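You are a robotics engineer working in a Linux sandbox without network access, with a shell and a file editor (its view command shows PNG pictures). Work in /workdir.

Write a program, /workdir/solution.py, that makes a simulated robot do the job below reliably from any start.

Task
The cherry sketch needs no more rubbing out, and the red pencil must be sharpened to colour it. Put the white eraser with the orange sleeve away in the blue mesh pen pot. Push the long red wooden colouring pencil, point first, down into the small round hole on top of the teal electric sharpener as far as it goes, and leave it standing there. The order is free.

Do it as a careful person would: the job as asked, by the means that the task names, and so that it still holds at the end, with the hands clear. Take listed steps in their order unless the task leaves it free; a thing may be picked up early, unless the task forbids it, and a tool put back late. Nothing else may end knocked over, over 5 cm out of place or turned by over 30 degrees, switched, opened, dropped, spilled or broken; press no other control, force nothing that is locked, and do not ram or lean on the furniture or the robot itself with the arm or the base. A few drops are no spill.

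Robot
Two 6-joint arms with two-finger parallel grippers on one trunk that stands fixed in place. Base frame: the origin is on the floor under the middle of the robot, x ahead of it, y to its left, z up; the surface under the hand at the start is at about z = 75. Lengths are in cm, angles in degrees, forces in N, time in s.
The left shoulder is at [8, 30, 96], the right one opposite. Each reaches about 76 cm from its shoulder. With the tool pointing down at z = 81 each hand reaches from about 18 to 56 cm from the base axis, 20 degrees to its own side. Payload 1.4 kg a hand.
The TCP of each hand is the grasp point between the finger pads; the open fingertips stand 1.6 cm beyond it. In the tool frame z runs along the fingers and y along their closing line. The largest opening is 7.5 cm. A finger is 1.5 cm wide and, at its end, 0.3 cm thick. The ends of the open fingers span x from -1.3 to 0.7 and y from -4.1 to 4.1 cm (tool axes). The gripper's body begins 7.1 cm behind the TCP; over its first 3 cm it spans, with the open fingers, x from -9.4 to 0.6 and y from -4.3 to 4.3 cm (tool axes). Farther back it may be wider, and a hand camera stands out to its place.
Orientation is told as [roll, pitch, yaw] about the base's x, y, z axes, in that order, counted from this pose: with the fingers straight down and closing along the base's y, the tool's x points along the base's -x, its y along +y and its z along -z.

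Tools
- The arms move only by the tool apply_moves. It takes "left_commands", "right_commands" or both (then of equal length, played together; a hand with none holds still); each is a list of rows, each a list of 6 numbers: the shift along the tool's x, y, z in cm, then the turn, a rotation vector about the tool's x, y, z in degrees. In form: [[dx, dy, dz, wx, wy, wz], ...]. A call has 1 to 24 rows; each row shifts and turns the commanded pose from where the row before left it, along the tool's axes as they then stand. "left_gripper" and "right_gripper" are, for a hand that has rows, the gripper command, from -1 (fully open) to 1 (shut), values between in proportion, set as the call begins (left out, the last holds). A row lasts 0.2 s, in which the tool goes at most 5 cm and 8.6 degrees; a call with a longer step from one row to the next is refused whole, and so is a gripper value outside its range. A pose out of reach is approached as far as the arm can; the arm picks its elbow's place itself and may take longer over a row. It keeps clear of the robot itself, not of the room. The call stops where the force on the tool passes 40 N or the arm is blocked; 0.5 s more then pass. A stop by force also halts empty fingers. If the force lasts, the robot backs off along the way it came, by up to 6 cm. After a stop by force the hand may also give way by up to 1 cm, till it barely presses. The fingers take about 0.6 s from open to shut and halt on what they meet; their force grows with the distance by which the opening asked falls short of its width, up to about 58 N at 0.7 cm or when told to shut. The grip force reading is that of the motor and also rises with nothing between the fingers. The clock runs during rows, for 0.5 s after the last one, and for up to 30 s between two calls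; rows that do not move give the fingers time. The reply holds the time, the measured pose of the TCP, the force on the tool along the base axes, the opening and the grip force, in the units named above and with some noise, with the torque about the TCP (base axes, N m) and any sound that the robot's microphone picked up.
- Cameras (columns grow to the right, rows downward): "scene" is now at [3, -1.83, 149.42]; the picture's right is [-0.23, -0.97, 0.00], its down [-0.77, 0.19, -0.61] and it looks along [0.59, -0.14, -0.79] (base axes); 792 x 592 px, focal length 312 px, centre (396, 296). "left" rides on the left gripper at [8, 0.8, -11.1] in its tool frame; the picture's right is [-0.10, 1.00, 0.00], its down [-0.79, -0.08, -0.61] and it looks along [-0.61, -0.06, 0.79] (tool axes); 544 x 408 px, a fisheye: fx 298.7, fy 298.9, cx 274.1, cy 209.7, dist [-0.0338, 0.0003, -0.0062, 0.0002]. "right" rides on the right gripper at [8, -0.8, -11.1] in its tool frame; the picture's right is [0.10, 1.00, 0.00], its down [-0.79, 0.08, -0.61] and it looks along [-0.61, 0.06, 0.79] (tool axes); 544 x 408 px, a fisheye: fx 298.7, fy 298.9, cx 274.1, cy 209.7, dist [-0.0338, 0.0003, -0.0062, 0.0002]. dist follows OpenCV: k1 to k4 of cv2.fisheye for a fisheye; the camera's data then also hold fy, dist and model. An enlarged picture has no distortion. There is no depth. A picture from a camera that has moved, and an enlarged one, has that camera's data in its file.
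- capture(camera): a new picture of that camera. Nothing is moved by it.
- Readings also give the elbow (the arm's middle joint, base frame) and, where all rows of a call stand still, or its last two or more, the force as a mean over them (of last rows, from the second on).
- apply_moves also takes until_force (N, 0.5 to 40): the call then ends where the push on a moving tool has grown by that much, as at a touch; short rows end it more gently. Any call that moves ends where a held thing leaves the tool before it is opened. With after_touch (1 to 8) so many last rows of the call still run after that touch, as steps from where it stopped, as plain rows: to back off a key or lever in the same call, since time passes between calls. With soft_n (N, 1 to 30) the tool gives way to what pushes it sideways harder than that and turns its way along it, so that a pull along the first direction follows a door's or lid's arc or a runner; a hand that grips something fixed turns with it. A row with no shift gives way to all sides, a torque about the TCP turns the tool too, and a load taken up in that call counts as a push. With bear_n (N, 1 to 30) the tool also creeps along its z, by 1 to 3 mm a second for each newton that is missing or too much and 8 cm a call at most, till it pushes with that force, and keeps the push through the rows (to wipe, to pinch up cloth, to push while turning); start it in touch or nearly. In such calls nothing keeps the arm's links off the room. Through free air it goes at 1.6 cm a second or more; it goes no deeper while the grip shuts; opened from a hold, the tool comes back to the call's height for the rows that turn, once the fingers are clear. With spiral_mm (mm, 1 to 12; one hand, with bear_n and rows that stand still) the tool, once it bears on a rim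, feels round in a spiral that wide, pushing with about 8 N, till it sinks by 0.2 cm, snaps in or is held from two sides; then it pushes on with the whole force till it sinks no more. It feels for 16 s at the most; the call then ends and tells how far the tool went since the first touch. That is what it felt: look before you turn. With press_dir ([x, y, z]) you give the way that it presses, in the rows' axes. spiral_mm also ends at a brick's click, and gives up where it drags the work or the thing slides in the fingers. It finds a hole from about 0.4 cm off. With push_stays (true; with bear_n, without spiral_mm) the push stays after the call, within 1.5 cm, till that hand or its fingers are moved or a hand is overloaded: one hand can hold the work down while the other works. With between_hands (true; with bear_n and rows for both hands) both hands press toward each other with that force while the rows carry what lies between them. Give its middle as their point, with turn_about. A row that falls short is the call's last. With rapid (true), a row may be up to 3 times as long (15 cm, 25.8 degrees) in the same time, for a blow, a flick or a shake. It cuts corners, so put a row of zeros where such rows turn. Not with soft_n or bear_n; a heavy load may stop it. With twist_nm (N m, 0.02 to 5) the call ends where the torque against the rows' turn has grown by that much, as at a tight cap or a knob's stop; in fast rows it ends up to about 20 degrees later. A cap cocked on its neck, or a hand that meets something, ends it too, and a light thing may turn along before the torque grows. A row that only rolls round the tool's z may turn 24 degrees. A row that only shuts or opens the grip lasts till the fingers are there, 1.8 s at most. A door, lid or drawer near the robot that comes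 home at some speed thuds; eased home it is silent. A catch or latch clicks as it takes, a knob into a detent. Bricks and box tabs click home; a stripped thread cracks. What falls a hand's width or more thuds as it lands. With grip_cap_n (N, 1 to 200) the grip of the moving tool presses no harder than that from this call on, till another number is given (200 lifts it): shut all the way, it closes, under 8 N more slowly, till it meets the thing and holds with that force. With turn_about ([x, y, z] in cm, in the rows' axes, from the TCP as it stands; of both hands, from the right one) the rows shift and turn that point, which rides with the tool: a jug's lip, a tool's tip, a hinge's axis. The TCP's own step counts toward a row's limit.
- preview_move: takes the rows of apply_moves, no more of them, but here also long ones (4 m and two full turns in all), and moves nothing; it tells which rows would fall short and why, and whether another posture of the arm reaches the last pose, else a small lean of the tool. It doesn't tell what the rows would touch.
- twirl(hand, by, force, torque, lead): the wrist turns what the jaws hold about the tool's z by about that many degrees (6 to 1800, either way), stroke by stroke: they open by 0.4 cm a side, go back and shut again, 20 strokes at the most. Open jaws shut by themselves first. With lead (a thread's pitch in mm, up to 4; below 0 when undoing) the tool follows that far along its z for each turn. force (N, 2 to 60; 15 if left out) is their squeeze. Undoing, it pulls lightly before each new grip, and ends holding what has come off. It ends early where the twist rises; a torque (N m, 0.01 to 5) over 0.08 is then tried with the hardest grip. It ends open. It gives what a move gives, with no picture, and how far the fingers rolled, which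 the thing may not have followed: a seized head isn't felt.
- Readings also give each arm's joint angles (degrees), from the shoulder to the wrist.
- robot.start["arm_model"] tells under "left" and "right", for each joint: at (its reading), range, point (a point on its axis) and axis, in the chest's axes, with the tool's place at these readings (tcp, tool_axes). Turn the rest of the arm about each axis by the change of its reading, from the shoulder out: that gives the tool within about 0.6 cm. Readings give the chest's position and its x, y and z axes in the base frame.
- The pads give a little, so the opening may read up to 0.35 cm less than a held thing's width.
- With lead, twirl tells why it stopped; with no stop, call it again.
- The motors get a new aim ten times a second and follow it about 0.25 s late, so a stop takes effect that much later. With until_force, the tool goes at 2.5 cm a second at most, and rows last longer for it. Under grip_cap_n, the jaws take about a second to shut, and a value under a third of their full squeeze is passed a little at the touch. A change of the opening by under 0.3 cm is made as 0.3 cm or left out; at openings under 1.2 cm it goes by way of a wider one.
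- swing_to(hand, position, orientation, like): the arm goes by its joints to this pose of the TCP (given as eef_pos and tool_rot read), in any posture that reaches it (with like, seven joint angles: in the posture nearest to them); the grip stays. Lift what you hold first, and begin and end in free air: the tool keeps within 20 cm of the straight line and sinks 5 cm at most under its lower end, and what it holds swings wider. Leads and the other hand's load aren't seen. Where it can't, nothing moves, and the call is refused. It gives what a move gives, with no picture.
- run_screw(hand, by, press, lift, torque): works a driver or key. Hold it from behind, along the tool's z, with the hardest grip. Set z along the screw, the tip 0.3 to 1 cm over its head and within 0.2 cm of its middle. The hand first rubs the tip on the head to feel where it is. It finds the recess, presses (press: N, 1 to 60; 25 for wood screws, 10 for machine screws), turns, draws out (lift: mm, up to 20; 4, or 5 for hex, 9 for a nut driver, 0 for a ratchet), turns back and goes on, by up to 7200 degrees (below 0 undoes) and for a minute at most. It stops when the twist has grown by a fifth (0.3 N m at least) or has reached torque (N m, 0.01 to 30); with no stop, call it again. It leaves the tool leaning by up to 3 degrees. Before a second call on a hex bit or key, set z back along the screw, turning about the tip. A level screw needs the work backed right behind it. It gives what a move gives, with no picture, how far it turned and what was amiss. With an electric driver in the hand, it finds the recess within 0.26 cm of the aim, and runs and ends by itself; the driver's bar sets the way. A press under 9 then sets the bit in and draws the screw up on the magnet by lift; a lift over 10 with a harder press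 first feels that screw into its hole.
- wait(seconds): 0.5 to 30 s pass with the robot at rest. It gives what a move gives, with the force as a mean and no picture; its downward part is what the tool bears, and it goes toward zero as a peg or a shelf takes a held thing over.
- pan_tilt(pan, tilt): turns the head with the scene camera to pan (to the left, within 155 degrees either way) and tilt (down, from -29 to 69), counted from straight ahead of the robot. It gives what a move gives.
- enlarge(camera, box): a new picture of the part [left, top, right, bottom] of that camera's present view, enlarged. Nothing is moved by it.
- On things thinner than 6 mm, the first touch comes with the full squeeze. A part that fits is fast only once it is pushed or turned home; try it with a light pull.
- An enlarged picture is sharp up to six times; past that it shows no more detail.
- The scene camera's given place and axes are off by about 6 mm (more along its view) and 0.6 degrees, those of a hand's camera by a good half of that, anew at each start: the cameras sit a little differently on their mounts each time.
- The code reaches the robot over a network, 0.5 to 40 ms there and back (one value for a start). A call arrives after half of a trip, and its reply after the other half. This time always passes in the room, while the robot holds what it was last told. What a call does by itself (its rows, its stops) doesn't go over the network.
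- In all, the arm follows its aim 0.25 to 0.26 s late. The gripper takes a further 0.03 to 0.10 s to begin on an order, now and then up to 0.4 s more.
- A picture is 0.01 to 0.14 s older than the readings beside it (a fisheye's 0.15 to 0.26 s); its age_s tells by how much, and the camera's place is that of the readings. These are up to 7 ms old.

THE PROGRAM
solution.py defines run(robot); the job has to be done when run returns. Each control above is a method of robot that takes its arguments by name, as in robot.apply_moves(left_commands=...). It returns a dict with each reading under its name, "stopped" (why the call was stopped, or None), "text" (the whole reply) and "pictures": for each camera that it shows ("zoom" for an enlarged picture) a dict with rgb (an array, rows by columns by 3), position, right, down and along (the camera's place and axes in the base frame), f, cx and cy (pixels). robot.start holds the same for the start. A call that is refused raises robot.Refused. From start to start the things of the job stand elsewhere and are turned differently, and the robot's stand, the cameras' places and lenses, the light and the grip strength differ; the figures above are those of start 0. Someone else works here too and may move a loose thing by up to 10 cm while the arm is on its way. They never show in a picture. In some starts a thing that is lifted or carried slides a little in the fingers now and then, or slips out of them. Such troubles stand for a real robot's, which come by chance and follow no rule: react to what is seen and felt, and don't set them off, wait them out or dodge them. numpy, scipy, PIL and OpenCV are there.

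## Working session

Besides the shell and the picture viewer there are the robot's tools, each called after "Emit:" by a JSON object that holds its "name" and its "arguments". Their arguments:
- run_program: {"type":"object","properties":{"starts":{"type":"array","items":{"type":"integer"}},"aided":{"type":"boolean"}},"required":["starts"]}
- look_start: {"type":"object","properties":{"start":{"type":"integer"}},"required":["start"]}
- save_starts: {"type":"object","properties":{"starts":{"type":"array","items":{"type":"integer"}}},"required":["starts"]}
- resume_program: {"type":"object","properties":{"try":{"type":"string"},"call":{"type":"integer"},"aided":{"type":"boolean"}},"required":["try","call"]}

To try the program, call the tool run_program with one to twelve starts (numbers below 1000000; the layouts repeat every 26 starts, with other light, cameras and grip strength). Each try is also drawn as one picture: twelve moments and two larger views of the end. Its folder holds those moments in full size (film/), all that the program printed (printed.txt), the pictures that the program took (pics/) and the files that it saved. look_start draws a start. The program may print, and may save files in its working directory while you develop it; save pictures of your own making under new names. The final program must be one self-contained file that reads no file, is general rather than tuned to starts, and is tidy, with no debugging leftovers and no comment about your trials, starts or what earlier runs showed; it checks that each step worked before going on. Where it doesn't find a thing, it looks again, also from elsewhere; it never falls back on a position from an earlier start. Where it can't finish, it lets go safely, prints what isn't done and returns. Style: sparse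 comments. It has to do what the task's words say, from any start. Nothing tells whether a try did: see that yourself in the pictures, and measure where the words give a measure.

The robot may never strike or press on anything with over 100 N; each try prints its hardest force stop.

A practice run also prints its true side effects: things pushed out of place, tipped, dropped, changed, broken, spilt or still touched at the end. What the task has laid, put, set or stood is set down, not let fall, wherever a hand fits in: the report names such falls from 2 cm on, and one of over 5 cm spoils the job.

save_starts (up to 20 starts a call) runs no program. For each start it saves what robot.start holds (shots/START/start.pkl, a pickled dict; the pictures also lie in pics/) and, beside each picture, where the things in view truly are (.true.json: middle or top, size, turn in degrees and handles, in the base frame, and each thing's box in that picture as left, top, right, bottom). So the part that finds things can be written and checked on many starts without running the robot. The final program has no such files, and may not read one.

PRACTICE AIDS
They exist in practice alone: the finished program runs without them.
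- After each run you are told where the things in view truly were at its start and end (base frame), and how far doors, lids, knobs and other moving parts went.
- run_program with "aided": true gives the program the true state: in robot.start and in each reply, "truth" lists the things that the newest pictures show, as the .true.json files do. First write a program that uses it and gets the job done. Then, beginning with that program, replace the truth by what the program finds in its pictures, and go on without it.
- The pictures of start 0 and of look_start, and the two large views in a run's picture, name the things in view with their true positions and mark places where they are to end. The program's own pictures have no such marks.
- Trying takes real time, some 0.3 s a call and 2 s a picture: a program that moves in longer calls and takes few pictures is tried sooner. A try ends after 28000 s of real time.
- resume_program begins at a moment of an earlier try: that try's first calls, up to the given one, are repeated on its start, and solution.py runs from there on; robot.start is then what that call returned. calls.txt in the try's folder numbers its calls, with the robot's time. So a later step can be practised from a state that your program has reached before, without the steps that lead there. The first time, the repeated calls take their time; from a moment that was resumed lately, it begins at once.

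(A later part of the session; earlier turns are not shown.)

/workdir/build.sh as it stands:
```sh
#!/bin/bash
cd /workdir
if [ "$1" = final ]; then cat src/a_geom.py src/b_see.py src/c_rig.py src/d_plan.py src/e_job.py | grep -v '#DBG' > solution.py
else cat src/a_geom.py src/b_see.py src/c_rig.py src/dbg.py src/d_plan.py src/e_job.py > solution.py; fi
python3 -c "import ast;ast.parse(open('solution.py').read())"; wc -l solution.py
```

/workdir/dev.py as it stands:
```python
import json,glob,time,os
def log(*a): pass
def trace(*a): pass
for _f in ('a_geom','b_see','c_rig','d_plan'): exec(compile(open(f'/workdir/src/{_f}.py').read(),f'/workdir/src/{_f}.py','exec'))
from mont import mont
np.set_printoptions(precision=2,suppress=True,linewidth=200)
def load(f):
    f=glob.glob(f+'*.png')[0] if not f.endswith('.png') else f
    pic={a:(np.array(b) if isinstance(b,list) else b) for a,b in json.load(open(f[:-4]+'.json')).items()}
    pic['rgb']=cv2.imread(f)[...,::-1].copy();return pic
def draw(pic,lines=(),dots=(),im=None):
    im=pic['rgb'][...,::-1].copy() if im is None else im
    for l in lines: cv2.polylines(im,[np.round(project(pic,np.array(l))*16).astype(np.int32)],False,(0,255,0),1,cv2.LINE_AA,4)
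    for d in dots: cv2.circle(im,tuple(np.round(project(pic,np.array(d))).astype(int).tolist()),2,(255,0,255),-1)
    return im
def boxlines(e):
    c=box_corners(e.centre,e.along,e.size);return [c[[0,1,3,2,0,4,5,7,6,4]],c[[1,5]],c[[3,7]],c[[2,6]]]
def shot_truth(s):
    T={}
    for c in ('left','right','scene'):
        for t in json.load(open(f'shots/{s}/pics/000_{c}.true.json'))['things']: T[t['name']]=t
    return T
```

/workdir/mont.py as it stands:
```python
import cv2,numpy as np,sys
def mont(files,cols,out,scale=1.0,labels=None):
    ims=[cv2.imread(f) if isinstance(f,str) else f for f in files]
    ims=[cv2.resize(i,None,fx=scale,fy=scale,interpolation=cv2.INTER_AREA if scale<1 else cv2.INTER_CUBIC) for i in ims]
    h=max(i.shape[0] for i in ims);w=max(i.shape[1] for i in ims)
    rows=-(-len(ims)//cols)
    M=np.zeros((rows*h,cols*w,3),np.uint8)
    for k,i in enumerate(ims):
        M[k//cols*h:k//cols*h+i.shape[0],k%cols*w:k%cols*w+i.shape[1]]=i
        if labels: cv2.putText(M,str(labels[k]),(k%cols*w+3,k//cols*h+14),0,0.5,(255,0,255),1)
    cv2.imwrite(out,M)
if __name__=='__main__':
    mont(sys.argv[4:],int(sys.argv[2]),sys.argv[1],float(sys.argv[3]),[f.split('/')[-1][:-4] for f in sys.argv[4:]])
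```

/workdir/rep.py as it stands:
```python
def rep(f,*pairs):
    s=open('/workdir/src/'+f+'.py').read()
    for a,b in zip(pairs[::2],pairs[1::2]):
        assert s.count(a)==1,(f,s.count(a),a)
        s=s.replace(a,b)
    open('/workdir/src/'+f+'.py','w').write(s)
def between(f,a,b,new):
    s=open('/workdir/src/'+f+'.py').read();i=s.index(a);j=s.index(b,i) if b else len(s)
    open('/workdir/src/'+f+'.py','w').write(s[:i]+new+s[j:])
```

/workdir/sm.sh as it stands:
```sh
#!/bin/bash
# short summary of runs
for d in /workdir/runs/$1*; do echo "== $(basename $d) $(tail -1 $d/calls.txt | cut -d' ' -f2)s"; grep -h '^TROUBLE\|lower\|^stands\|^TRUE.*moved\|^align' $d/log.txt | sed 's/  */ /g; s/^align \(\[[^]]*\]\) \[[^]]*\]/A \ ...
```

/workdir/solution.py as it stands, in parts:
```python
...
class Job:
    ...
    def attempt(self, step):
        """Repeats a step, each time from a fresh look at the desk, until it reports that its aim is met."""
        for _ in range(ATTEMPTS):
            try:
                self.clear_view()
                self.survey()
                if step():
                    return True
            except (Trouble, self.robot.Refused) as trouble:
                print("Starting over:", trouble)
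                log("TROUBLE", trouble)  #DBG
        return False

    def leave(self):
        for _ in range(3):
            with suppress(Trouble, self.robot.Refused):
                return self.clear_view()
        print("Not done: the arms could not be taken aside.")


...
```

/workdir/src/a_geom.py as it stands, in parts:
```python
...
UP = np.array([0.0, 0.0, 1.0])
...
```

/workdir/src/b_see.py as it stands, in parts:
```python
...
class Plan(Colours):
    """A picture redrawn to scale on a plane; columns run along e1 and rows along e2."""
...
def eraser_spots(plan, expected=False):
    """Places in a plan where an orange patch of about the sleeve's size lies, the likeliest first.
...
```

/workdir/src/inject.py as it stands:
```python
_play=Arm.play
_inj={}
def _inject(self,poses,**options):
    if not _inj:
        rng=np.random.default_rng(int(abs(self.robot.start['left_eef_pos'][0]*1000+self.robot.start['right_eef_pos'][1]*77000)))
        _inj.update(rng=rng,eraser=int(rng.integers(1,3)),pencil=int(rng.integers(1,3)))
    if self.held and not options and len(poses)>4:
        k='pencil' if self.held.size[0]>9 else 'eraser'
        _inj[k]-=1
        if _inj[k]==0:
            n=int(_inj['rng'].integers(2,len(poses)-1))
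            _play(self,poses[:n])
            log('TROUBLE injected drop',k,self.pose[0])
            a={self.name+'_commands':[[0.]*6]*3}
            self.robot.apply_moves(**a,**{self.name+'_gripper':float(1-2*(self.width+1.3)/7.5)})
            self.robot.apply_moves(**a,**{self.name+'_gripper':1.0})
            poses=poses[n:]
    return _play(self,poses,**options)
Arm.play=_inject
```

```bash
cd /workdir && ./sm.sh 023 800; grep -h 'TRUE blunt' runs/023*/log.txt | head -0; for d in runs/023*; do grep -h '^search pencil\|^search eraser.*@' $d/log.txt | sed 's/\[56.00 -6.00 75.00\]//; s/search //' | tr '\n' ';'; echo; done
```

```text
== 023_start2002 227.5s
 off -0.19;TROUBLE injected drop eraser [41.87 -20.17 95.20];TROUBLE the right hand has lost what it held; off -0.41;TRUE blunt co [48.90 2.30 75.50] 91 moved 0.9 89.20;TROUBLE injected drop pencil [49.99 -7.29 86.85];TROUBLE the right hand has lost what it held; off -0.29;TRUE blunt co [50.90 0.60 75.70] 91 moved 0.9 134.00;A [-0.36 -0.93 3.28] 2.36;A [0.28 0.03 1.21] 1.14; off 1.61;TRUE blunt co [55.80 15.60 91.60] 175 moved 0.3 210.30;stands [0.98 -0.86 13.51] 0.27;

== 023_start2003 261.2s
TROUBLE the eraser may have been moved; off 0.66; off 0.00;TROUBLE injected drop eraser [58.85 -29.19 90.81];TROUBLE the right hand has lost what it held;TROUBLE the pencil may have been moved; off 1.34; off 0.01;TRUE blunt co [53.50 3.50 75.40] 90 moved 0.5 131.00;TROUBLE injected drop pencil [47.43 4.93 79.25];TROUBLE the right hand has lost what it held;TROUBLE the pencil may have been moved; off 1.65; off 0.01;TRUE blunt co [52.90 8.50 75.40] 90 moved 0.6 187.40;A [-0.89 1.57 3.24] 0.41;A [0.26 0.32 1.12] 1.67;A [-0.19 -0.02 0.69] 0.37; off -0.37;TRUE blunt co [61.40 26.60 91.60] 175 moved 0.4 244.40;stands [-0.78 -0.68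 13.33] 0.07;

== 023_start2005 268.0s
 off -0.17;TRUE eraser [58.30 -17.20 75.60] 1 moved 0.3 46.70;TROUBLE injected drop eraser [57.27 -17.67 77.70];TROUBLE the right hand has lost what it held; off -0.11;TRUE eraser [57.50 -17.10 75.80] 2 moved 0.5 94.00;TRUE eraser [51.40 -27.90 76.00] 0 moved 5.6 109.50; off 0.05;TROUBLE injected drop pencil [45.14 -3.74 80.88];TROUBLE the right hand has lost what it held; off 0.09;TRUE blunt co [49.60 -0.90 75.40] 90 moved 0.8 180.30;A [-0.79 -1.39 4.04] 2.25;A [0.23 0.08 0.94] 1.80; off 1.60;TRUE blunt co [45.60 8.80 91.60] 175 moved 1.3 250.10;stands [-0.37 1.14 13.45] 0.20;

== 023_start2008 185.5s
 off 0.35;TRUE eraser [50.80 -3.60 75.70] 1 moved 0.8 43.60;TROUBLE injected drop eraser [49.53 -4.05 77.35];TRUE eraser [42.20 -17.00 76.00] 0 moved 5.0 62.60; off 0.43;TROUBLE injected drop pencil [41.59 3.79 77.22];A [-0.72 0.29 2.77] 3.92;A [-0.01 0.28 0.99] 0.37;A [-0.01 0.01 1.05] 0.29; off 1.52;stands [1.10 -0.82 13.06] -0.17;

== 023_start2011 217.4s
 off 0.07;TRUE eraser [62.50 -8.50 75.60] 1 moved 0.5 42.30;TROUBLE injected drop eraser [61.29 -10.25 77.08];TRUE eraser [50.70 -21.00 76.00] 0 moved 5.7 64.10; off 0.02;TROUBLE injected drop pencil [50.54 1.58 82.58];TROUBLE the right hand has lost what it held; off 0.03;TRUE blunt co [54.20 3.60 75.40] 90 moved 0.4 140.60;A [-0.45 -1.40 3.33] 3.53;A [-0.05 0.14 0.84] 0.80; off 1.62;stands [1.42 -0.39 13.26] 0.04;

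== 023_start2014 268.6s
 off -0.17;TRUE eraser [49.50 -17.40 75.60] 0 moved 0.8 43.20;TROUBLE injected drop eraser [49.96 -23.07 87.18];TROUBLE the right hand has lost what it held; off -0.25;TRUE eraser [46.80 -21.30 75.60] 179 moved 0.4 102.80;TRUE eraser [50.10 -33.80 76.00] 180 moved 7.2 120.50; off 0.15;TROUBLE injected drop pencil [47.97 2.81 78.95];TROUBLE the right hand has lost what it held; off 0.13;TRUE blunt co [52.90 1.50 75.40] 90 moved 1.0 186.20;A [0.11 0.85 3.10] 2.09;A [0.18 0.16 1.10] 2.24; off 1.60;TRUE blunt co [59.40 20.80 91.60] 175 moved 0.4 252.30;stands [1.07 1.01 13.16] -0.06;

== 023_start2017 249.6s
 off 0.49;TROUBLE injected drop eraser [50.71 -20.31 90.71];TROUBLE the right hand has lost what it held; off 0.12;TRUE eraser [48.30 -27.90 76.00] 0 moved 6.0 116.30; off 0.88; off -0.01;TROUBLE injected drop pencil [51.41 4.50 86.79];TROUBLE the right hand has lost what it held; off -0.24;A [-0.79 -0.12 4.96] 3.95;A [0.11 0.24 0.84] 0.75; off 1.04;TRUE blunt co [59.40 28.40 91.60] 176 moved 0.6 232.40;stands [1.11 0.45 12.99] -0.26;

== 023_start2021 236.3s
 off -0.25;TRUE eraser [47.80 -12.10 75.60] 0 moved 0.8 46.00;TROUBLE injected drop eraser [47.22 -12.84 79.16];TROUBLE the right hand has lost what it held; off -0.24;TRUE eraser [47.20 -13.30 75.70] 0 moved 1.0 96.60;TRUE eraser [52.20 -31.10 76.00] 0 moved 6.0 116.20; off -0.21;TRUE blunt co [48.60 -3.00 75.40] 90 moved 1.0 147.40;TROUBLE injected drop pencil [43.31 -3.93 76.68];A [-0.39 -1.32 2.08] 4.32;A [-0.07 -0.09 1.04] 0.06; off 1.55;stands [0.49 0.06 13.49] 0.20;

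eraser  [43.44 -6.43 75.60]@-177;pencil  [48.92 3.21 75.40]@180;pencil  [52.01 -0.32 75.40]@-105;
eraser  [53.66 -15.74 75.60]@11;eraser  [53.66 -15.74 75.60]@11;pencil  [50.40 2.14 75.40]@180;pencil  [50.40 2.13 75.40]@180;pencil  [49.85 7.02 75.40]@179;pencil  [49.85 7.02 75.40]@179;
eraser  [58.34 -17.19 75.60]@178;eraser  [57.44 -17.27 75.60]@-179;pencil  [48.35 -1.74 75.40]@-180;pencil  [49.69 -1.51 75.40]@-162;
eraser  [51.64 -4.27 75.60]@37;pencil  [48.85 3.09 75.40]@-180;
eraser  [62.39 -9.00 75.60]@61;pencil  [53.38 7.89 75.40]@180;pencil  [54.28 3.08 75.40]@-158;
eraser  [51.59 -19.45 75.60]@-98;eraser  [48.39 -23.37 75.60]@-93;pencil  [54.52 1.47 75.40]@179;pencil  [53.95 -1.02 75.40]@-180;
eraser  [51.88 -0.51 75.60]@-128;eraser  [52.49 -18.51 75.60]@24;pencil  [53.70 7.54 75.40]@180;pencil  [51.71 8.49 75.40]@-99;
eraser  [46.90 -12.16 75.60]@172;eraser  [46.15 -13.20 75.60]@172;pencil  [47.50 -2.92 75.40]@180;
```

```bash
cd /workdir && mv src/inject.py inject_test.py && python3 - <<'E'
from rep import *
rep('e_job',"except (Trouble, self.robot.Refused) as trouble:","except (Trouble, ValueError, self.robot.Refused) as trouble:",
"with suppress(Trouble, self.robot.Refused):","with suppress(Trouble, ValueError, self.robot.Refused):")
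E
./build.sh final; awk 'length>120{print FILENAME": "FNR": "length}' solution.py; python3 unused.py | cut -c1-100; grep -n '#' solution.py | grep -v '# ---'
```

```text
1676 solution.py
[(368, '    light = np.log(cv2.GaussianBlur(mount["rgb"].max(-1).astype(np.float32), (0, 0), 0.8) + 
26:ERASER_SIZES = [ERASER_SIZE, (5.0, 1.2, 2.1)]  # lying flat and on edge
31:# A pencil or an eraser; "along" runs toward the pencil's point or the eraser's bare end.
710:        self.blind_views = []  # directions of view in which a thing failed to show
771:        self.sag = 0.0  # how much lower than read the fingers are, as felt on the desk
```

Emit:
{"name": "run_program", "arguments": {"starts": [3003,3007,3013,3008,2993,3010,2995,2997,2998,3001,3011,3015]}}

```text
start 3003: the program ran to its end; ended at 368 s after 222 calls; force stops 0; side effects: none; picture: runs/024_start3003/film.png
truly, at the start (base frame, cm): eraser middle [68.0, -4.3, 75.6], turned 173.0 degrees; pen pot middle [62.6, -38.6, 79.9], turned -38.0 degrees; blunt colouring pencil middle [53.4, 3.0, 75.4], turned -90.0 degrees; sharpener's mouth top [46.4, 23.7, 83.0], turned -148.0 degrees; electric pencil sharpener middle [47.3, 22.2, 80.9], turned -148.0 degrees; shavings tray middle [45.7, 24.8, 77.7], turned -148.0 degrees; felt pen cap middle [71.1, -20.1, 75.6], turned -3.0 degrees; wine felt pen cap middle [72.5, -20.3, 75.6], turned 87.0 degrees; felt pen cap middle [73.9, -20.2, 75.6], turned -3.0 degrees; felt pen middle [71.4, -14.4, 75.6], turned -3.0 degrees; felt pen cap middle [75.2, -20.1, 75.6], turned -3.0 degrees; wine felt pen middle [72.8, -14.5, 75.6], turned 87.0 degrees; felt pen cap middle [76.8, -20.3, 75.6], turned -3.0 degrees; felt pen middle [74.2, -14.4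, 75.6], turned -3.0 degrees; pencil sketch of cherries middle [78.5, 23.5, 75.0], its own corners [[67.5, 30.1, 75.0], [68.5, 15.4, 75.0], [89.5, 16.9, 75.0], [88.5, 31.6, 75.0]], 100% lying open; lime felt pen cap middle [78.1, -20.4, 75.6], turned -4.0 degrees
truly, at the end (base frame, cm): eraser middle [62.9, -39.0, 76.0], turned 158.0 degrees; pen pot middle [62.6, -38.7, 79.9], turned -39.0 degrees; blunt colouring pencil middle [46.4, 23.2, 91.6], turned -36.0 degrees; sharpener's mouth top [46.4, 23.7, 83.0], turned -148.0 degrees; shavings tray middle [45.7, 24.9, 77.7], turned -148.0 degrees; electric pencil sharpener middle [47.3, 22.2, 80.9], turned -148.0 degrees
truly, parts that move: left table drawer slides from 0 (shut) to 320 (open) mm: 0 at the start, 0 to 0 on the way, 0 at the end
Starting over: the pen pot or the sharpener has been moved
Starting over: the hand met the pen pot
Starting over: the pen pot or the sharpener has been moved
Starting over: the pen pot or the sharpener has been moved
Done.

start 3007: the program ran to its end; ended at 647 s after 396 calls; force stops 0; side effects: none; picture: runs/024_start3007/film.png
truly, at the start (base frame, cm): eraser middle [65.4, -9.1, 75.6], turned 92.0 degrees; pen pot middle [53.7, -21.7, 79.9], turned 128.0 degrees; blunt colouring pencil middle [53.4, -2.0, 75.4], turned -90.0 degrees; sharpener's mouth top [56.5, 18.1, 83.0], turned -173.0 degrees; shavings tray middle [56.3, 19.4, 77.7], turned -173.0 degrees; electric pencil sharpener middle [56.7, 16.3, 80.9], turned -173.0 degrees; felt pen cap middle [71.1, -25.1, 75.6], turned -3.0 degrees; wine felt pen cap middle [72.5, -25.3, 75.6], turned 87.0 degrees; felt pen middle [71.4, -19.4, 75.6], turned -3.0 degrees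; felt pen cap middle [73.9, -25.2, 75.6], turned -3.0 degrees; wine felt pen middle [72.8, -19.5, 75.6], turned 87.0 degrees; felt pen cap middle [75.2, -25.1, 75.6], turned -3.0 degrees; felt pen middle [74.2, -19.4, 75.6], turned -3.0 degrees; felt pen cap middle [76.8, -25.3, 75.6], turned -3.0 degrees; felt pen middle [75.6, -19.4, 75.6], turned -3.0 degrees; lime felt pen cap middle [78.1, -25.4, 75.6], turned -4.0 degrees
truly, at the end (base frame, cm): eraser middle [65.4, -9.1, 75.6], turned 92.0 degrees; pen pot middle [61.2, -19.8, 79.9], turned 129.0 degrees; blunt colouring pencil middle [56.1, 17.9, 91.6], turned -118.0 degrees; sharpener's mouth top [56.5, 18.1, 83.0], turned -173.0 degrees; electric pencil sharpener middle [56.7, 16.3, 80.9], turned -173.0 degrees
truly, parts that move: left table drawer slides from 0 (shut) to 320 (open) mm: 0 at the start, 0 to 0 on the way, 0 at the end
Starting over: the eraser does not show where it was
Starting over: the eraser does not show where it was
Starting over: the eraser does not show where it was
Starting over: the eraser does not show where it was
Starting over: the eraser does not show where it was
Starting over: the eraser does not show where it was
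Starting over: the eraser is out of reach
Starting over: the eraser is out of reach
Starting over: the eraser does not show where it was
Starting over: the eraser does not show where it was
Starting over: the eraser does not show where it was
Starting over: the eraser does not show where it was
Not done: the eraser is not in the pen pot.

start 3013: the program ran to its end; ended at 237 s after 159 calls; force stops 0; side effects: none; picture: runs/024_start3013/film.png
truly, at the start (base frame, cm): eraser middle [55.4, -11.8, 75.6], turned 85.0 degrees; pen pot middle [61.5, -21.9, 79.9], turned -130.0 degrees; blunt colouring pencil middle [53.4, 3.0, 75.4], turned -90.0 degrees; sharpener's mouth top [53.4, 12.8, 83.0], turned 74.0 degrees; electric pencil sharpener middle [51.7, 13.3, 80.9], turned 74.0 degrees; shavings tray middle [54.7, 12.4, 77.7], turned 74.0 degrees; felt pen cap middle [71.1, -20.1, 75.6], turned -3.0 degrees; wine felt pen cap middle [72.5, -20.3, 75.6], turned 87.0 degrees; felt pen cap middle [73.9, -20.2, 75.6], turned -3.0 degrees; felt pen middle [71.4, -14.4, 75.6], turned -3.0 degrees; felt pen cap middle [75.2, -20.1, 75.6], turned -3.0 degrees; wine felt pen middle [72.8, -14.5, 75.6], turned 87.0 degrees; felt pen cap middle [76.8, -20.3, 75.6], turned -3.0 degrees; felt pen middle [74.2, -14.4, 75.6], turned -3.0 degrees; lime felt pen cap middle [78.1, -20.4, 75.6], turned -4.0 degrees; felt pen middle [75.6, -14.4, 75.6], turned -3.0 degrees
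truly, at the end (base frame, cm): eraser middle [61.4, -21.9, 76.0], turned 6.0 degrees; pen pot middle [61.5, -21.9, 79.9], turned -130.0 degrees; blunt colouring pencil middle [53.3, 12.4, 91.6], turned 0.0 degrees; sharpener's mouth top [53.4, 12.8, 83.0], turned 74.0 degrees; electric pencil sharpener middle [51.7, 13.3, 80.9], turned 74.0 degrees
truly, parts that move: left table drawer slides from 0 (shut) to 320 (open) mm: 0 at the start, 0 to 0 on the way, 0 at the end
Starting over: the pencil had first to be pushed clear of the cord
Starting over: the pencil had first to be pushed clear of the cord
Done.

start 3008: the program ran to its end; ended at 202 s after 135 calls; force stops 0; side effects: none; picture: runs/024_start3008/film.png
truly, at the start (base frame, cm): eraser middle [51.4, -9.1, 75.6], turned -57.0 degrees; pen pot middle [50.9, -22.2, 79.9], turned -122.0 degrees; blunt colouring pencil middle [48.4, 3.0, 75.4], turned -90.0 degrees; sharpener's mouth top [49.7, 13.2, 83.0], turned 52.0 degrees; electric pencil sharpener middle [48.3, 14.3, 80.9], turned 52.0 degrees; shavings tray middle [50.8, 12.4, 77.7], turned 52.0 degrees; felt pen cap middle [66.1, -20.1, 75.6], turned -3.0 degrees; wine felt pen cap middle [67.5, -20.3, 75.6], turned 87.0 degrees; felt pen cap middle [68.9, -20.2, 75.6], turned -3.0 degrees; felt pen middle [66.4, -14.4, 75.6], turned -3.0 degrees; felt pen cap middle [70.2, -20.1, 75.6], turned -3.0 degrees; wine felt pen middle [67.8, -14.5, 75.6], turned 87.0 degrees; felt pen cap middle [71.8, -20.3, 75.6], turned -3.0 degrees; felt pen middle [69.2, -14.4, 75.6], turned -3.0 degrees; pencil sketch of cherries middle [73.5, 23.5, 75.0], its own corners [[62.5, 30.1, 75.0], [63.5, 15.4, 75.0], [84.5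, 16.9, 75.0], [83.5, 31.6, 75.0]], 100% lying open; lime felt pen cap middle [73.1, -20.4, 75.6], turned -4.0 degrees
truly, at the end (base frame, cm): eraser middle [50.9, -22.1, 76.0], turned -167.0 degrees; pen pot middle [50.9, -22.2, 79.9], turned -122.0 degrees; blunt colouring pencil middle [49.2, 13.1, 91.6], turned 4.0 degrees; sharpener's mouth top [49.7, 13.2, 83.0], turned 52.0 degrees; electric pencil sharpener middle [48.3, 14.3, 80.9], turned 52.0 degrees; felt pen cap middle [66.1, -20.1, 75.6], turned -3.0 degrees; wine felt pen cap middle [67.5, -20.3, 75.6], turned 87.0 degrees; right table drawer middle [58.7, -70.0, 65.5], slid to 0.0 (shut 0.0, open 32.0); felt pen cap middle [68.9, -20.2, 75.6], turned -3.0 degrees
truly, parts that move: right table drawer slides from 0 (shut) to 320 (open) mm: 0 at the start, 0 to 0 on the way, 0 at the end; left table drawer slides from 0 (shut) to 320 (open) mm: 0 at the start, 0 to 0 on the way, 0 at the end
Starting over: the pencil may have been moved
Done.

start 2993: the program ran to its end; ended at 171 s after 110 calls; force stops 0; side effects: none; picture: runs/024_start2993/film.png
truly, at the start (base frame, cm): eraser middle [58.2, -17.5, 75.6], turned 179.0 degrees; pen pot middle [52.3, -27.9, 79.9], turned -1.0 degrees; blunt colouring pencil middle [48.4, -2.0, 75.4], turned -90.0 degrees; sharpener's mouth top [45.8, 8.4, 83.0], turned -51.0 degrees; electric pencil sharpener middle [47.2, 9.5, 80.9], turned -51.0 degrees; shavings tray middle [44.8, 7.5, 77.7], turned -51.0 degrees; felt pen cap middle [66.1, -25.1, 75.6], turned -3.0 degrees; wine felt pen cap middle [67.5, -25.3, 75.6], turned 87.0 degrees; felt pen middle [66.4, -19.4, 75.6], turned -3.0 degrees; felt pen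 cap middle [68.9, -25.2, 75.6], turned -3.0 degrees; wine felt pen middle [67.8, -19.5, 75.6], turned 87.0 degrees; felt pen cap middle [70.2, -25.1, 75.6], turned -3.0 degrees; felt pen middle [69.2, -19.4, 75.6], turned -3.0 degrees; felt pen cap middle [71.8, -25.3, 75.6], turned -3.0 degrees; felt pen middle [70.6, -19.4, 75.6], turned -3.0 degrees; lime felt pen cap middle [73.1, -25.4, 75.6], turned -4.0 degrees
truly, at the end (base frame, cm): eraser middle [51.6, -27.8, 76.0], turned -178.0 degrees; pen pot middle [52.2, -27.8, 79.9], turned 1.0 degrees; blunt colouring pencil middle [46.2, 8.2, 91.6], turned -60.0 degrees; sharpener's mouth top [45.8, 8.4, 83.0], turned -51.0 degrees; electric pencil sharpener middle [47.2, 9.5, 80.9], turned -51.0 degrees; felt pen cap middle [66.1, -25.1, 75.6], turned -3.0 degrees; wine felt pen cap middle [67.5, -25.3, 75.6], turned 87.0 degrees; pencil shaving middle [42.9, 8.4, 76.4], turned -51.0 degrees; shavings tray middle [44.8, 7.5, 77.7], turned -51.0 degrees; felt pen cap middle [68.9, -25.2, 75.6], turned -3.0 degrees; pencil shaving middle [44.3, 6.5, 76.4], turned 19.0 degrees; felt pen cap middle [70.2, -25.1, 75.6], turned -3.0 degrees
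truly, parts that move: left table drawer slides from 0 (shut) to 320 (open) mm: 0 at the start, 0 to 0 on the way, 0 at the end
Done.

start 3010: the program ran to its end; ended at 206 s after 138 calls; force stops 0; side effects: none; picture: runs/024_start3010/film.png
truly, at the start (base frame, cm): eraser middle [62.9, -13.5, 75.6], turned 136.0 degrees; pen pot middle [50.1, -32.4, 79.9], turned -150.0 degrees; blunt colouring pencil middle [53.4, 3.0, 75.4], turned -90.0 degrees; sharpener's mouth top [56.8, 15.3, 83.0], turned -121.0 degrees; shavings tray middle [55.6, 16.0, 77.7], turned -121.0 degrees; electric pencil sharpener middle [58.3, 14.4, 80.9], turned -121.0 degrees; felt pen cap middle [71.1, -20.1, 75.6], turned -3.0 degrees; wine felt pen cap middle [72.5, -20.3, 75.6], turned 87.0 degrees; felt pen cap middle [73.9, -20.2, 75.6], turned -3.0 degrees; felt pen middle [71.4, -14.4, 75.6], turned -3.0 degrees; felt pen cap middle [75.2, -20.1, 75.6], turned -3.0 degrees; wine felt pen middle [72.8, -14.5, 75.6], turned 87.0 degrees; felt pen cap middle [76.8, -20.3, 75.6], turned -3.0 degrees; felt pen middle [74.2, -14.4, 75.6], turned -3.0 degrees; lime felt pen cap middle [78.1, -20.4, 75.6], turned -4.0 degrees; felt pen middle [75.6, -14.4, 75.6], turned -3.0 degrees
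truly, at the end (base frame, cm): eraser middle [48.5, -32.3, 77.6], turned 179.0 degrees; pen pot middle [49.7, -32.3, 79.9], turned -150.0 degrees; blunt colouring pencil middle [56.3, 15.2, 91.6], turned -51.0 degrees; sharpener's mouth top [56.8, 15.3, 83.0], turned -121.0 degrees; shavings tray middle [55.6, 16.0, 77.7], turned -121.0 degrees; electric pencil sharpener middle [58.3, 14.4, 80.9], turned -121.0 degrees
truly, parts that move: left table drawer slides from 0 (shut) to 320 (open) mm: 0 at the start, 0 to 0 on the way, 0 at the end
Done.

start 2995: the program ran to its end; ended at 239 s after 138 calls; force stops 0; side effects: none; picture: runs/024_start2995/film.png
truly, at the start (base frame, cm): eraser middle [65.4, -24.6, 75.6], turned 130.0 degrees; pen pot middle [50.4, -19.9, 79.9], turned 169.0 degrees; blunt colouring pencil middle [53.4, -2.0, 75.4], turned -90.0 degrees; sharpener's mouth top [49.5, 17.2, 83.0], turned -94.0 degrees; shavings tray middle [48.2, 17.3, 77.7], turned -94.0 degrees; electric pencil sharpener middle [51.3, 17.1, 80.9], turned -94.0 degrees; felt pen cap middle [71.1, -25.1, 75.6], turned -3.0 degrees; wine felt pen cap middle [72.5, -25.3, 75.6], turned 87.0 degrees; felt pen middle [71.4, -19.4, 75.6], turned -3.0 degrees; felt pen cap middle [73.9, -25.2, 75.6], turned -3.0 degrees; wine felt pen middle [72.8, -19.5, 75.6], turned 87.0 degrees; felt pen cap middle [75.2, -25.1, 75.6], turned -3.0 degrees; felt pen middle [74.2, -19.4, 75.6], turned -3.0 degrees; felt pen cap middle [76.8, -25.3, 75.6], turned -3.0 degrees; felt pen middle [75.6, -19.4, 75.6], turned -3.0 degrees; lime felt pen cap middle [78.1, -25.4, 75.6], turned -4.0 degrees
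truly, at the end (base frame, cm): eraser middle [49.6, -19.8, 76.0], turned 177.0 degrees; pen pot middle [50.3, -20.0, 79.9], turned 170.0 degrees; blunt colouring pencil middle [49.9, 17.1, 91.6], turned -46.0 degrees; sharpener's mouth top [49.5, 17.2, 83.0], turned -94.0 degrees; electric pencil sharpener middle [51.3, 17.1, 80.9], turned -94.0 degrees; shavings tray middle [48.2, 17.3, 77.7], turned -94.0 degrees; felt pen cap middle [71.1, -25.1, 75.6], turned -3.0 degrees; wine felt pen cap middle [72.5, -25.3, 75.6], turned 87.0 degrees
truly, parts that move: left table drawer slides from 0 (shut) to 320 (open) mm: 0 at the start, 0 to 0 on the way, 0 at the end
Starting over: the eraser does not show where it was
Done.

start 2997: the program ran to its end; ended at 191 s after 111 calls; force stops 0; side effects: none; picture: runs/024_start2997/film.png
truly, at the start (base frame, cm): eraser middle [57.8, -8.0, 75.6], turned 9.0 degrees; pen pot middle [47.7, -21.7, 79.9], turned 115.0 degrees; blunt colouring pencil middle [48.4, -2.0, 75.4], turned -90.0 degrees; sharpener's mouth top [42.8, 21.3, 83.0], turned -105.0 degrees; electric pencil sharpener middle [44.5, 20.8, 80.9], turned -105.0 degrees; shavings tray middle [41.5, 21.6, 77.7], turned -105.0 degrees; pencil shaving middle [40.4, 21.4, 76.4], turned -35.0 degrees; felt pen cap middle [66.1, -25.1, 75.6], turned -3.0 degrees; wine felt pen cap middle [67.5, -25.3, 75.6], turned 87.0 degrees; felt pen middle [66.4, -19.4, 75.6], turned -3.0 degrees; felt pen cap middle [68.9, -25.2, 75.6], turned -3.0 degrees; wine felt pen middle [67.8, -19.5, 75.6], turned 87.0 degrees; felt pen cap middle [70.2, -25.1, 75.6], turned -3.0 degrees; felt pen middle [69.2, -19.4, 75.6], turned -3.0 degrees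; felt pen cap middle [71.8, -25.3, 75.6], turned -3.0 degrees; felt pen middle [70.6, -19.4, 75.6], turned -3.0 degrees
truly, at the end (base frame, cm): eraser middle [46.9, -22.3, 76.0], turned 14.0 degrees; pen pot middle [47.6, -22.0, 79.9], turned 114.0 degrees; blunt colouring pencil middle [43.0, 21.3, 91.7], turned -58.0 degrees; sharpener's mouth top [42.8, 21.3, 83.0], turned -105.0 degrees; electric pencil sharpener middle [44.5, 20.8, 80.9], turned -105.0 degrees; shavings tray middle [41.5, 21.6, 77.7], turned -105.0 degrees; felt pen cap middle [66.1, -25.1, 75.6], turned -3.0 degrees; wine felt pen cap middle [67.5, -25.3, 75.6], turned 87.0 degrees; felt pen cap middle [68.9, -25.2, 75.6], turned -3.0 degrees; felt pen cap middle [70.2, -25.1, 75.6], turned -3.0 degrees; felt pen cap middle [71.8, -25.3, 75.6], turned -3.0 degrees; begun strawberry drawing middle [77.1, -42.6, 75.0], its own corners [[67.0, -27.5, 75.0], [66.3, -57.1, 75.0], [87.2, -57.7, 75.0], [88.0, -28.0, 75.0]], 100% lying open; felt pen middle [66.4, -19.4, 75.6], turned -3.0 degrees
truly, parts that move: left table drawer slides from 0 (shut) to 320 (open) mm: 0 at the start, 0 to 0 on the way, 0 at the end
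Done.

start 2998: the program ran to its end; ended at 175 s after 112 calls; force stops 0; side effects: none; picture: runs/024_start2998/film.png
truly, at the start (base frame, cm): eraser middle [48.6, -20.3, 75.6], turned 154.0 degrees; pen pot middle [62.4, -40.8, 79.9], turned 139.0 degrees; blunt colouring pencil middle [53.4, -2.0, 75.4], turned -90.0 degrees; sharpener's mouth top [52.3, 17.4, 83.0], turned -64.0 degrees; electric pencil sharpener middle [53.9, 18.2, 80.9], turned -64.0 degrees; shavings tray middle [51.1, 16.8, 77.7], turned -64.0 degrees; felt pen cap middle [71.1, -25.1, 75.6], turned -3.0 degrees; wine felt pen cap middle [72.5, -25.3, 75.6], turned 87.0 degrees; felt pen middle [71.4, -19.4, 75.6], turned -3.0 degrees; felt pen cap middle [73.9, -25.2, 75.6], turned -3.0 degrees; wine felt pen middle [72.8, -19.5, 75.6], turned 87.0 degrees; felt pen cap middle [75.2, -25.1, 75.6], turned -3.0 degrees; felt pen middle [74.2, -19.4, 75.6], turned -3.0 degrees; felt pen cap middle [76.8, -25.3, 75.6], turned -3.0 degrees; felt pen middle [75.6, -19.4, 75.6], turned -3.0 degrees; lime felt pen cap middle [78.1, -25.4, 75.6], turned -4.0 degrees
truly, at the end (base frame, cm): eraser middle [63.2, -39.8, 76.4], turned 164.0 degrees; pen pot middle [62.4, -40.8, 79.9], turned 139.0 degrees; blunt colouring pencil middle [52.6, 17.3, 91.6], turned -61.0 degrees; sharpener's mouth top [52.3, 17.4, 83.0], turned -64.0 degrees; electric pencil sharpener middle [53.9, 18.2, 80.9], turned -64.0 degrees; shavings tray middle [51.1, 16.8, 77.7], turned -64.0 degrees; felt pen cap middle [71.1, -25.1, 75.6], turned -3.0 degrees; wine felt pen cap middle [72.5, -25.3, 75.6], turned 87.0 degrees
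truly, parts that move: left table drawer slides from 0 (shut) to 320 (open) mm: 0 at the start, 0 to 0 on the way, 0 at the end
Done.

start 3001: the program ran to its end; ended at 277 s after 163 calls; force stops 0; side effects: none; picture: runs/024_start3001/film.png
truly, at the start (base frame, cm): eraser middle [57.7, -6.7, 75.6], turned 124.0 degrees; pen pot middle [60.4, -21.4, 79.9], turned 149.0 degrees; blunt colouring pencil middle [53.4, 3.0, 75.4], turned -90.0 degrees; sharpener's mouth top [58.6, 9.6, 83.0], turned -90.0 degrees; shavings tray middle [57.3, 9.6, 77.7], turned -90.0 degrees; electric pencil sharpener middle [60.4, 9.6, 80.9], turned -90.0 degrees; felt pen cap middle [71.1, -20.1, 75.6], turned -3.0 degrees; wine felt pen cap middle [72.5, -20.3, 75.6], turned 87.0 degrees; felt pen cap middle [73.9, -20.2, 75.6], turned -3.0 degrees; felt pen middle [71.4, -14.4, 75.6], turned -3.0 degrees; felt pen cap middle [75.2, -20.1, 75.6], turned -3.0 degrees; wine felt pen middle [72.8, -14.5, 75.6], turned 87.0 degrees; felt pen cap middle [76.8, -20.3, 75.6], turned -3.0 degrees; felt pen middle [74.2, -14.4, 75.6], turned -3.0 degrees; lime felt pen cap middle [78.1, -20.4, 75.6], turned -4.0 degrees; felt pen middle [75.6, -14.4, 75.6], turned -3.0 degrees
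truly, at the end (base frame, cm): eraser middle [59.9, -22.0, 76.0], turned -170.0 degrees; pen pot middle [60.1, -21.9, 79.9], turned 149.0 degrees; blunt colouring pencil middle [59.2, 9.4, 91.6], turned -47.0 degrees; sharpener's mouth top [58.6, 9.6, 83.0], turned -90.0 degrees; shavings tray middle [57.3, 9.6, 77.7], turned -90.0 degrees; electric pencil sharpener middle [60.4, 9.6, 80.9], turned -90.0 degrees
truly, parts that move: left table drawer slides from 0 (shut) to 320 (open) mm: 0 at the start, 0 to 0 on the way, 0 at the end
Starting over: the fingers missed the eraser
Starting over: the eraser may have been moved
Done.

start 3011: the program ran to its end; ended at 209 s after 129 calls; force stops 0; side effects: none; picture: runs/024_start3011/film.png
truly, at the start (base frame, cm): eraser middle [52.1, 1.1, 75.6], turned -30.0 degrees; pen pot middle [42.1, -26.1, 79.9], turned -155.0 degrees; blunt colouring pencil middle [48.4, 8.0, 75.4], turned -90.0 degrees; sharpener's mouth top [54.4, 18.0, 83.0], turned 175.0 degrees; shavings tray middle [54.5, 19.3, 77.7], turned 175.0 degrees; electric pencil sharpener middle [54.2, 16.2, 80.9], turned 175.0 degrees; felt pen cap middle [66.1, -15.1, 75.6], turned -3.0 degrees; wine felt pen cap middle [67.5, -15.3, 75.6], turned 87.0 degrees; felt pen cap middle [68.9, -15.2, 75.6], turned -3.0 degrees; felt pen cap middle [70.2, -15.1, 75.6], turned -3.0 degrees; pencil sketch of cherries middle [73.5, 28.5, 75.0], its own corners [[62.5, 35.1, 75.0], [63.5, 20.4, 75.0], [84.5, 21.9, 75.0], [83.5, 36.6, 75.0]], 100% lying open; felt pen middle [66.4, -9.4, 75.6], turned -3.0 degrees; felt pen cap middle [71.8, -15.3, 75.6], turned -3.0 degrees; wine felt pen middle [67.8, -9.5, 75.6], turned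 87.0 degrees; lime felt pen cap middle [73.1, -15.4, 75.6], turned -4.0 degrees; felt pen middle [69.2, -9.4, 75.6], turned -3.0 degrees
truly, at the end (base frame, cm): eraser middle [41.6, -25.6, 76.0], turned 21.0 degrees; pen pot middle [42.0, -26.1, 79.9], turned -155.0 degrees; blunt colouring pencil middle [54.7, 17.9, 91.7], turned -63.0 degrees; sharpener's mouth top [54.4, 18.0, 83.0], turned 175.0 degrees; electric pencil sharpener middle [54.2, 16.2, 80.9], turned 175.0 degrees; right table drawer middle [58.7, -65.0, 65.5], slid to 0.0 (shut 0.0, open 32.0); pencil sketch of cherries middle [73.5, 28.5, 75.0], its own corners [[62.5, 35.1, 75.0], [63.5, 20.4, 75.0], [84.5, 21.9, 75.0], [83.5, 36.6, 75.0]], 100% lying open
truly, parts that move: right table drawer slides from 0 (shut) to 320 (open) mm: 0 at the start, 0 to 0 on the way, 0 at the end; left table drawer slides from 0 (shut) to 320 (open) mm: 0 at the start, 0 to 0 on the way, 0 at the end
Done.

start 3015: the program ran to its end; ended at 180 s after 116 calls; force stops 0; side effects: none; picture: runs/024_start3015/film.png
truly, at the start (base frame, cm): eraser middle [54.7, -9.1, 75.6], turned -155.0 degrees; pen pot middle [50.6, -29.2, 79.9], turned 40.0 degrees; blunt colouring pencil middle [53.4, 3.0, 75.4], turned -90.0 degrees; sharpener's mouth top [57.8, 13.6, 83.0], turned -49.0 degrees; electric pencil sharpener middle [59.1, 14.8, 80.9], turned -49.0 degrees; shavings tray middle [56.8, 12.7, 77.7], turned -48.0 degrees; felt pen cap middle [71.1, -20.1, 75.6], turned -3.0 degrees; wine felt pen cap middle [72.5, -20.3, 75.6], turned 87.0 degrees; felt pen cap middle [73.9, -20.2, 75.6], turned -3.0 degrees; felt pen middle [71.4, -14.4, 75.6], turned -3.0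 degrees; felt pen cap middle [75.2, -20.1, 75.6], turned -3.0 degrees; wine felt pen middle [72.8, -14.5, 75.6], turned 87.0 degrees; felt pen cap middle [76.8, -20.3, 75.6], turned -3.0 degrees; felt pen middle [74.2, -14.4, 75.6], turned -3.0 degrees; lime felt pen cap middle [78.1, -20.4, 75.6], turned -4.0 degrees; pencil sketch of cherries middle [78.5, 23.5, 75.0], its own corners [[67.5, 30.1, 75.0], [68.5, 15.4, 75.0], [89.5, 16.8, 75.0], [88.5, 31.6, 75.0]], 100% lying open
truly, at the end (base frame, cm): eraser middle [47.9, -34.5, 76.0], turned 171.0 degrees; pen pot middle [48.8, -34.6, 79.9], turned 40.0 degrees; blunt colouring pencil middle [57.4, 14.0, 91.6], turned -43.0 degrees; sharpener's mouth top [57.8, 13.6, 83.0], turned -48.0 degrees; electric pencil sharpener middle [59.2, 14.8, 80.9], turned -48.0 degrees; shavings tray middle [56.8, 12.7, 77.7], turned -48.0 degrees
truly, parts that move: left table drawer slides from 0 (shut) to 320 (open) mm: 0 at the start, 0 to 0 on the way, 0 at the end
Done.
```

```bash
cd /workdir && ls runs/024_start3007/pics | grep 'right.png\|left.png' | tr '\n' ' '; python3 - <<'E'
import glob
from dev import *
fs=sorted(glob.glob('runs/024_start3007/pics/*_right.png')+glob.glob('runs/024_start3007/pics/*_left.png'))[2:]
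ims=[];lab=[]
for f in fs[:12]:
    p=load(f);print(f[-13:],p['position'],p['along']);ims.append(draw(p,dots=[[65.4,-9.1,75.6]]));lab.append(f[-13:-4])
mont(ims,4,'m.png',0.7,lab)
E
```

```text
000_left.png 000_right.png 036_left.png 070_left.png 100_left.png 130_left.png 165_left.png 171_left.png 201_left.png 221_left.png 228_right.png 231_right.png 233_right.png 244_right.png 247_right.png 261_left.png 264_left.png 318_left.png 342_left.png 366_left.png 389_left.png 412_left.png 436_left.png /036_left.png [35.75 50.15 97.56] [ 0.46  0.59 -0.67]
/070_left.png [32.17 44.46 95.54] [ 0.51  0.67 -0.54]
/100_left.png [28.96 39.97 92.1 ] [ 0.56  0.77 -0.31]
/130_left.png [30.   67.17 96.81] [ 0.64 -0.46 -0.61]
/165_left.png [48.96 53.78 99.04] [-0.48  0.39 -0.79]
/171_left.png [44.2  58.33 94.44] [-0.48  0.39 -0.79]
/201_left.png [26.29 71.81 94.83] [ 0.72 -0.52 -0.47]
/221_left.png [ 34.98  18.18 101.82] [ 0.66 -0.45 -0.6 ]
228_right.png [32.64 -3.08 95.65] [ 0.84  0.1  -0.53]
231_right.png [35.49 -5.01 91.03] [ 0.85  0.08 -0.52]
233_right.png [35.84 -4.83 87.88] [ 0.84  0.07 -0.54]
244_right.png [36.1  -4.79 85.52] [ 0.84  0.06 -0.54]
```

View /workdir/m.png

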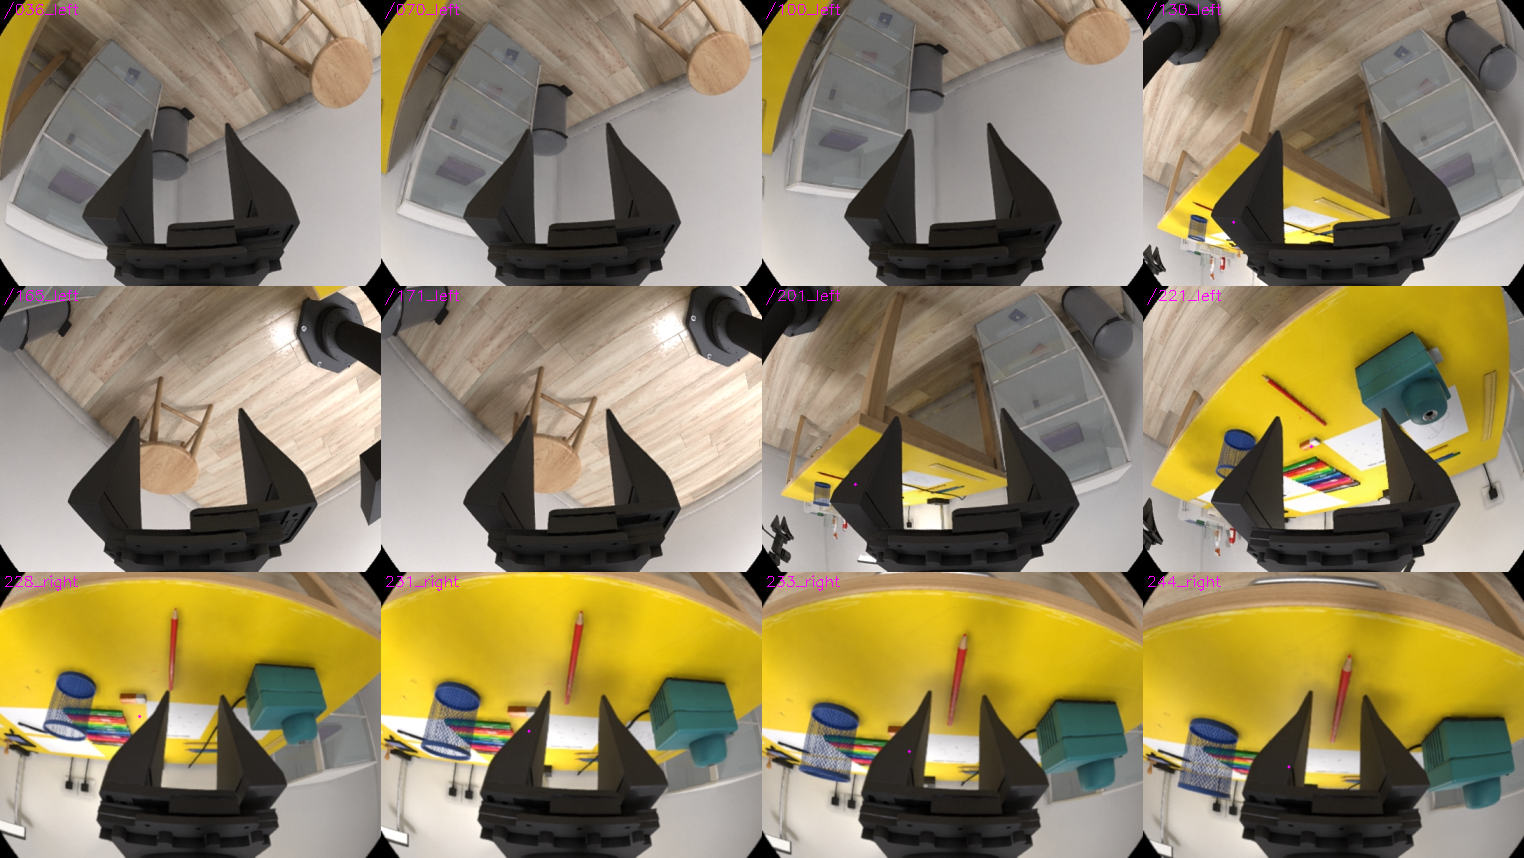

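```bash
cd /workdir && ls runs/024_start3007/pics | grep 'zoom.png' | head -24 | tr '\n' ' '; cat > t35.py <<'E'
import glob
from dev import *
fs=sorted(glob.glob('runs/024_start3007/pics/*_zoom.png'))
ov=load(fs[0]);W=np.array([56.,-6,75])
sp=eraser_spots(Plan(ov,W+0.6*UP,(25,42),0.1));print(sp)
ims=[];lab=[]
for f in fs[:20]:
    p=load(f);ims.append(cv2.resize(draw(p,dots=[[65.4,-9.1,75.6]]),(300,220)));lab.append(f[-12:-4])
mont(ims,5,'m.png',1,lab)
E
python3 t35.py
```

```text
008_zoom.png 009_zoom.png 010_zoom.png 011_zoom.png 013_zoom.png 014_zoom.png 015_zoom.png 017_zoom.png 018_zoom.png 019_zoom.png 021_zoom.png 022_zoom.png 023_zoom.png 024_zoom.png 025_zoom.png 027_zoom.png 028_zoom.png 030_zoom.png 031_zoom.png 035_zoom.png 040_zoom.png 041_zoom.png 042_zoom.png 043_zoom.png [array([ 75.45, -21.79,  75.6 ]), array([ 34.27, -15.32,  75.6 ]), array([ 37.82, -10.26,  75.6 ]), array([ 75.69, -13.44,  75.6 ]), array([58.7 , -1.14, 75.6 ]), array([ 39.78, -25.28,  75.6 ]), array([39.36, 34.38, 75.6 ]), array([64.14, -9.17, 75.6 ])]
```

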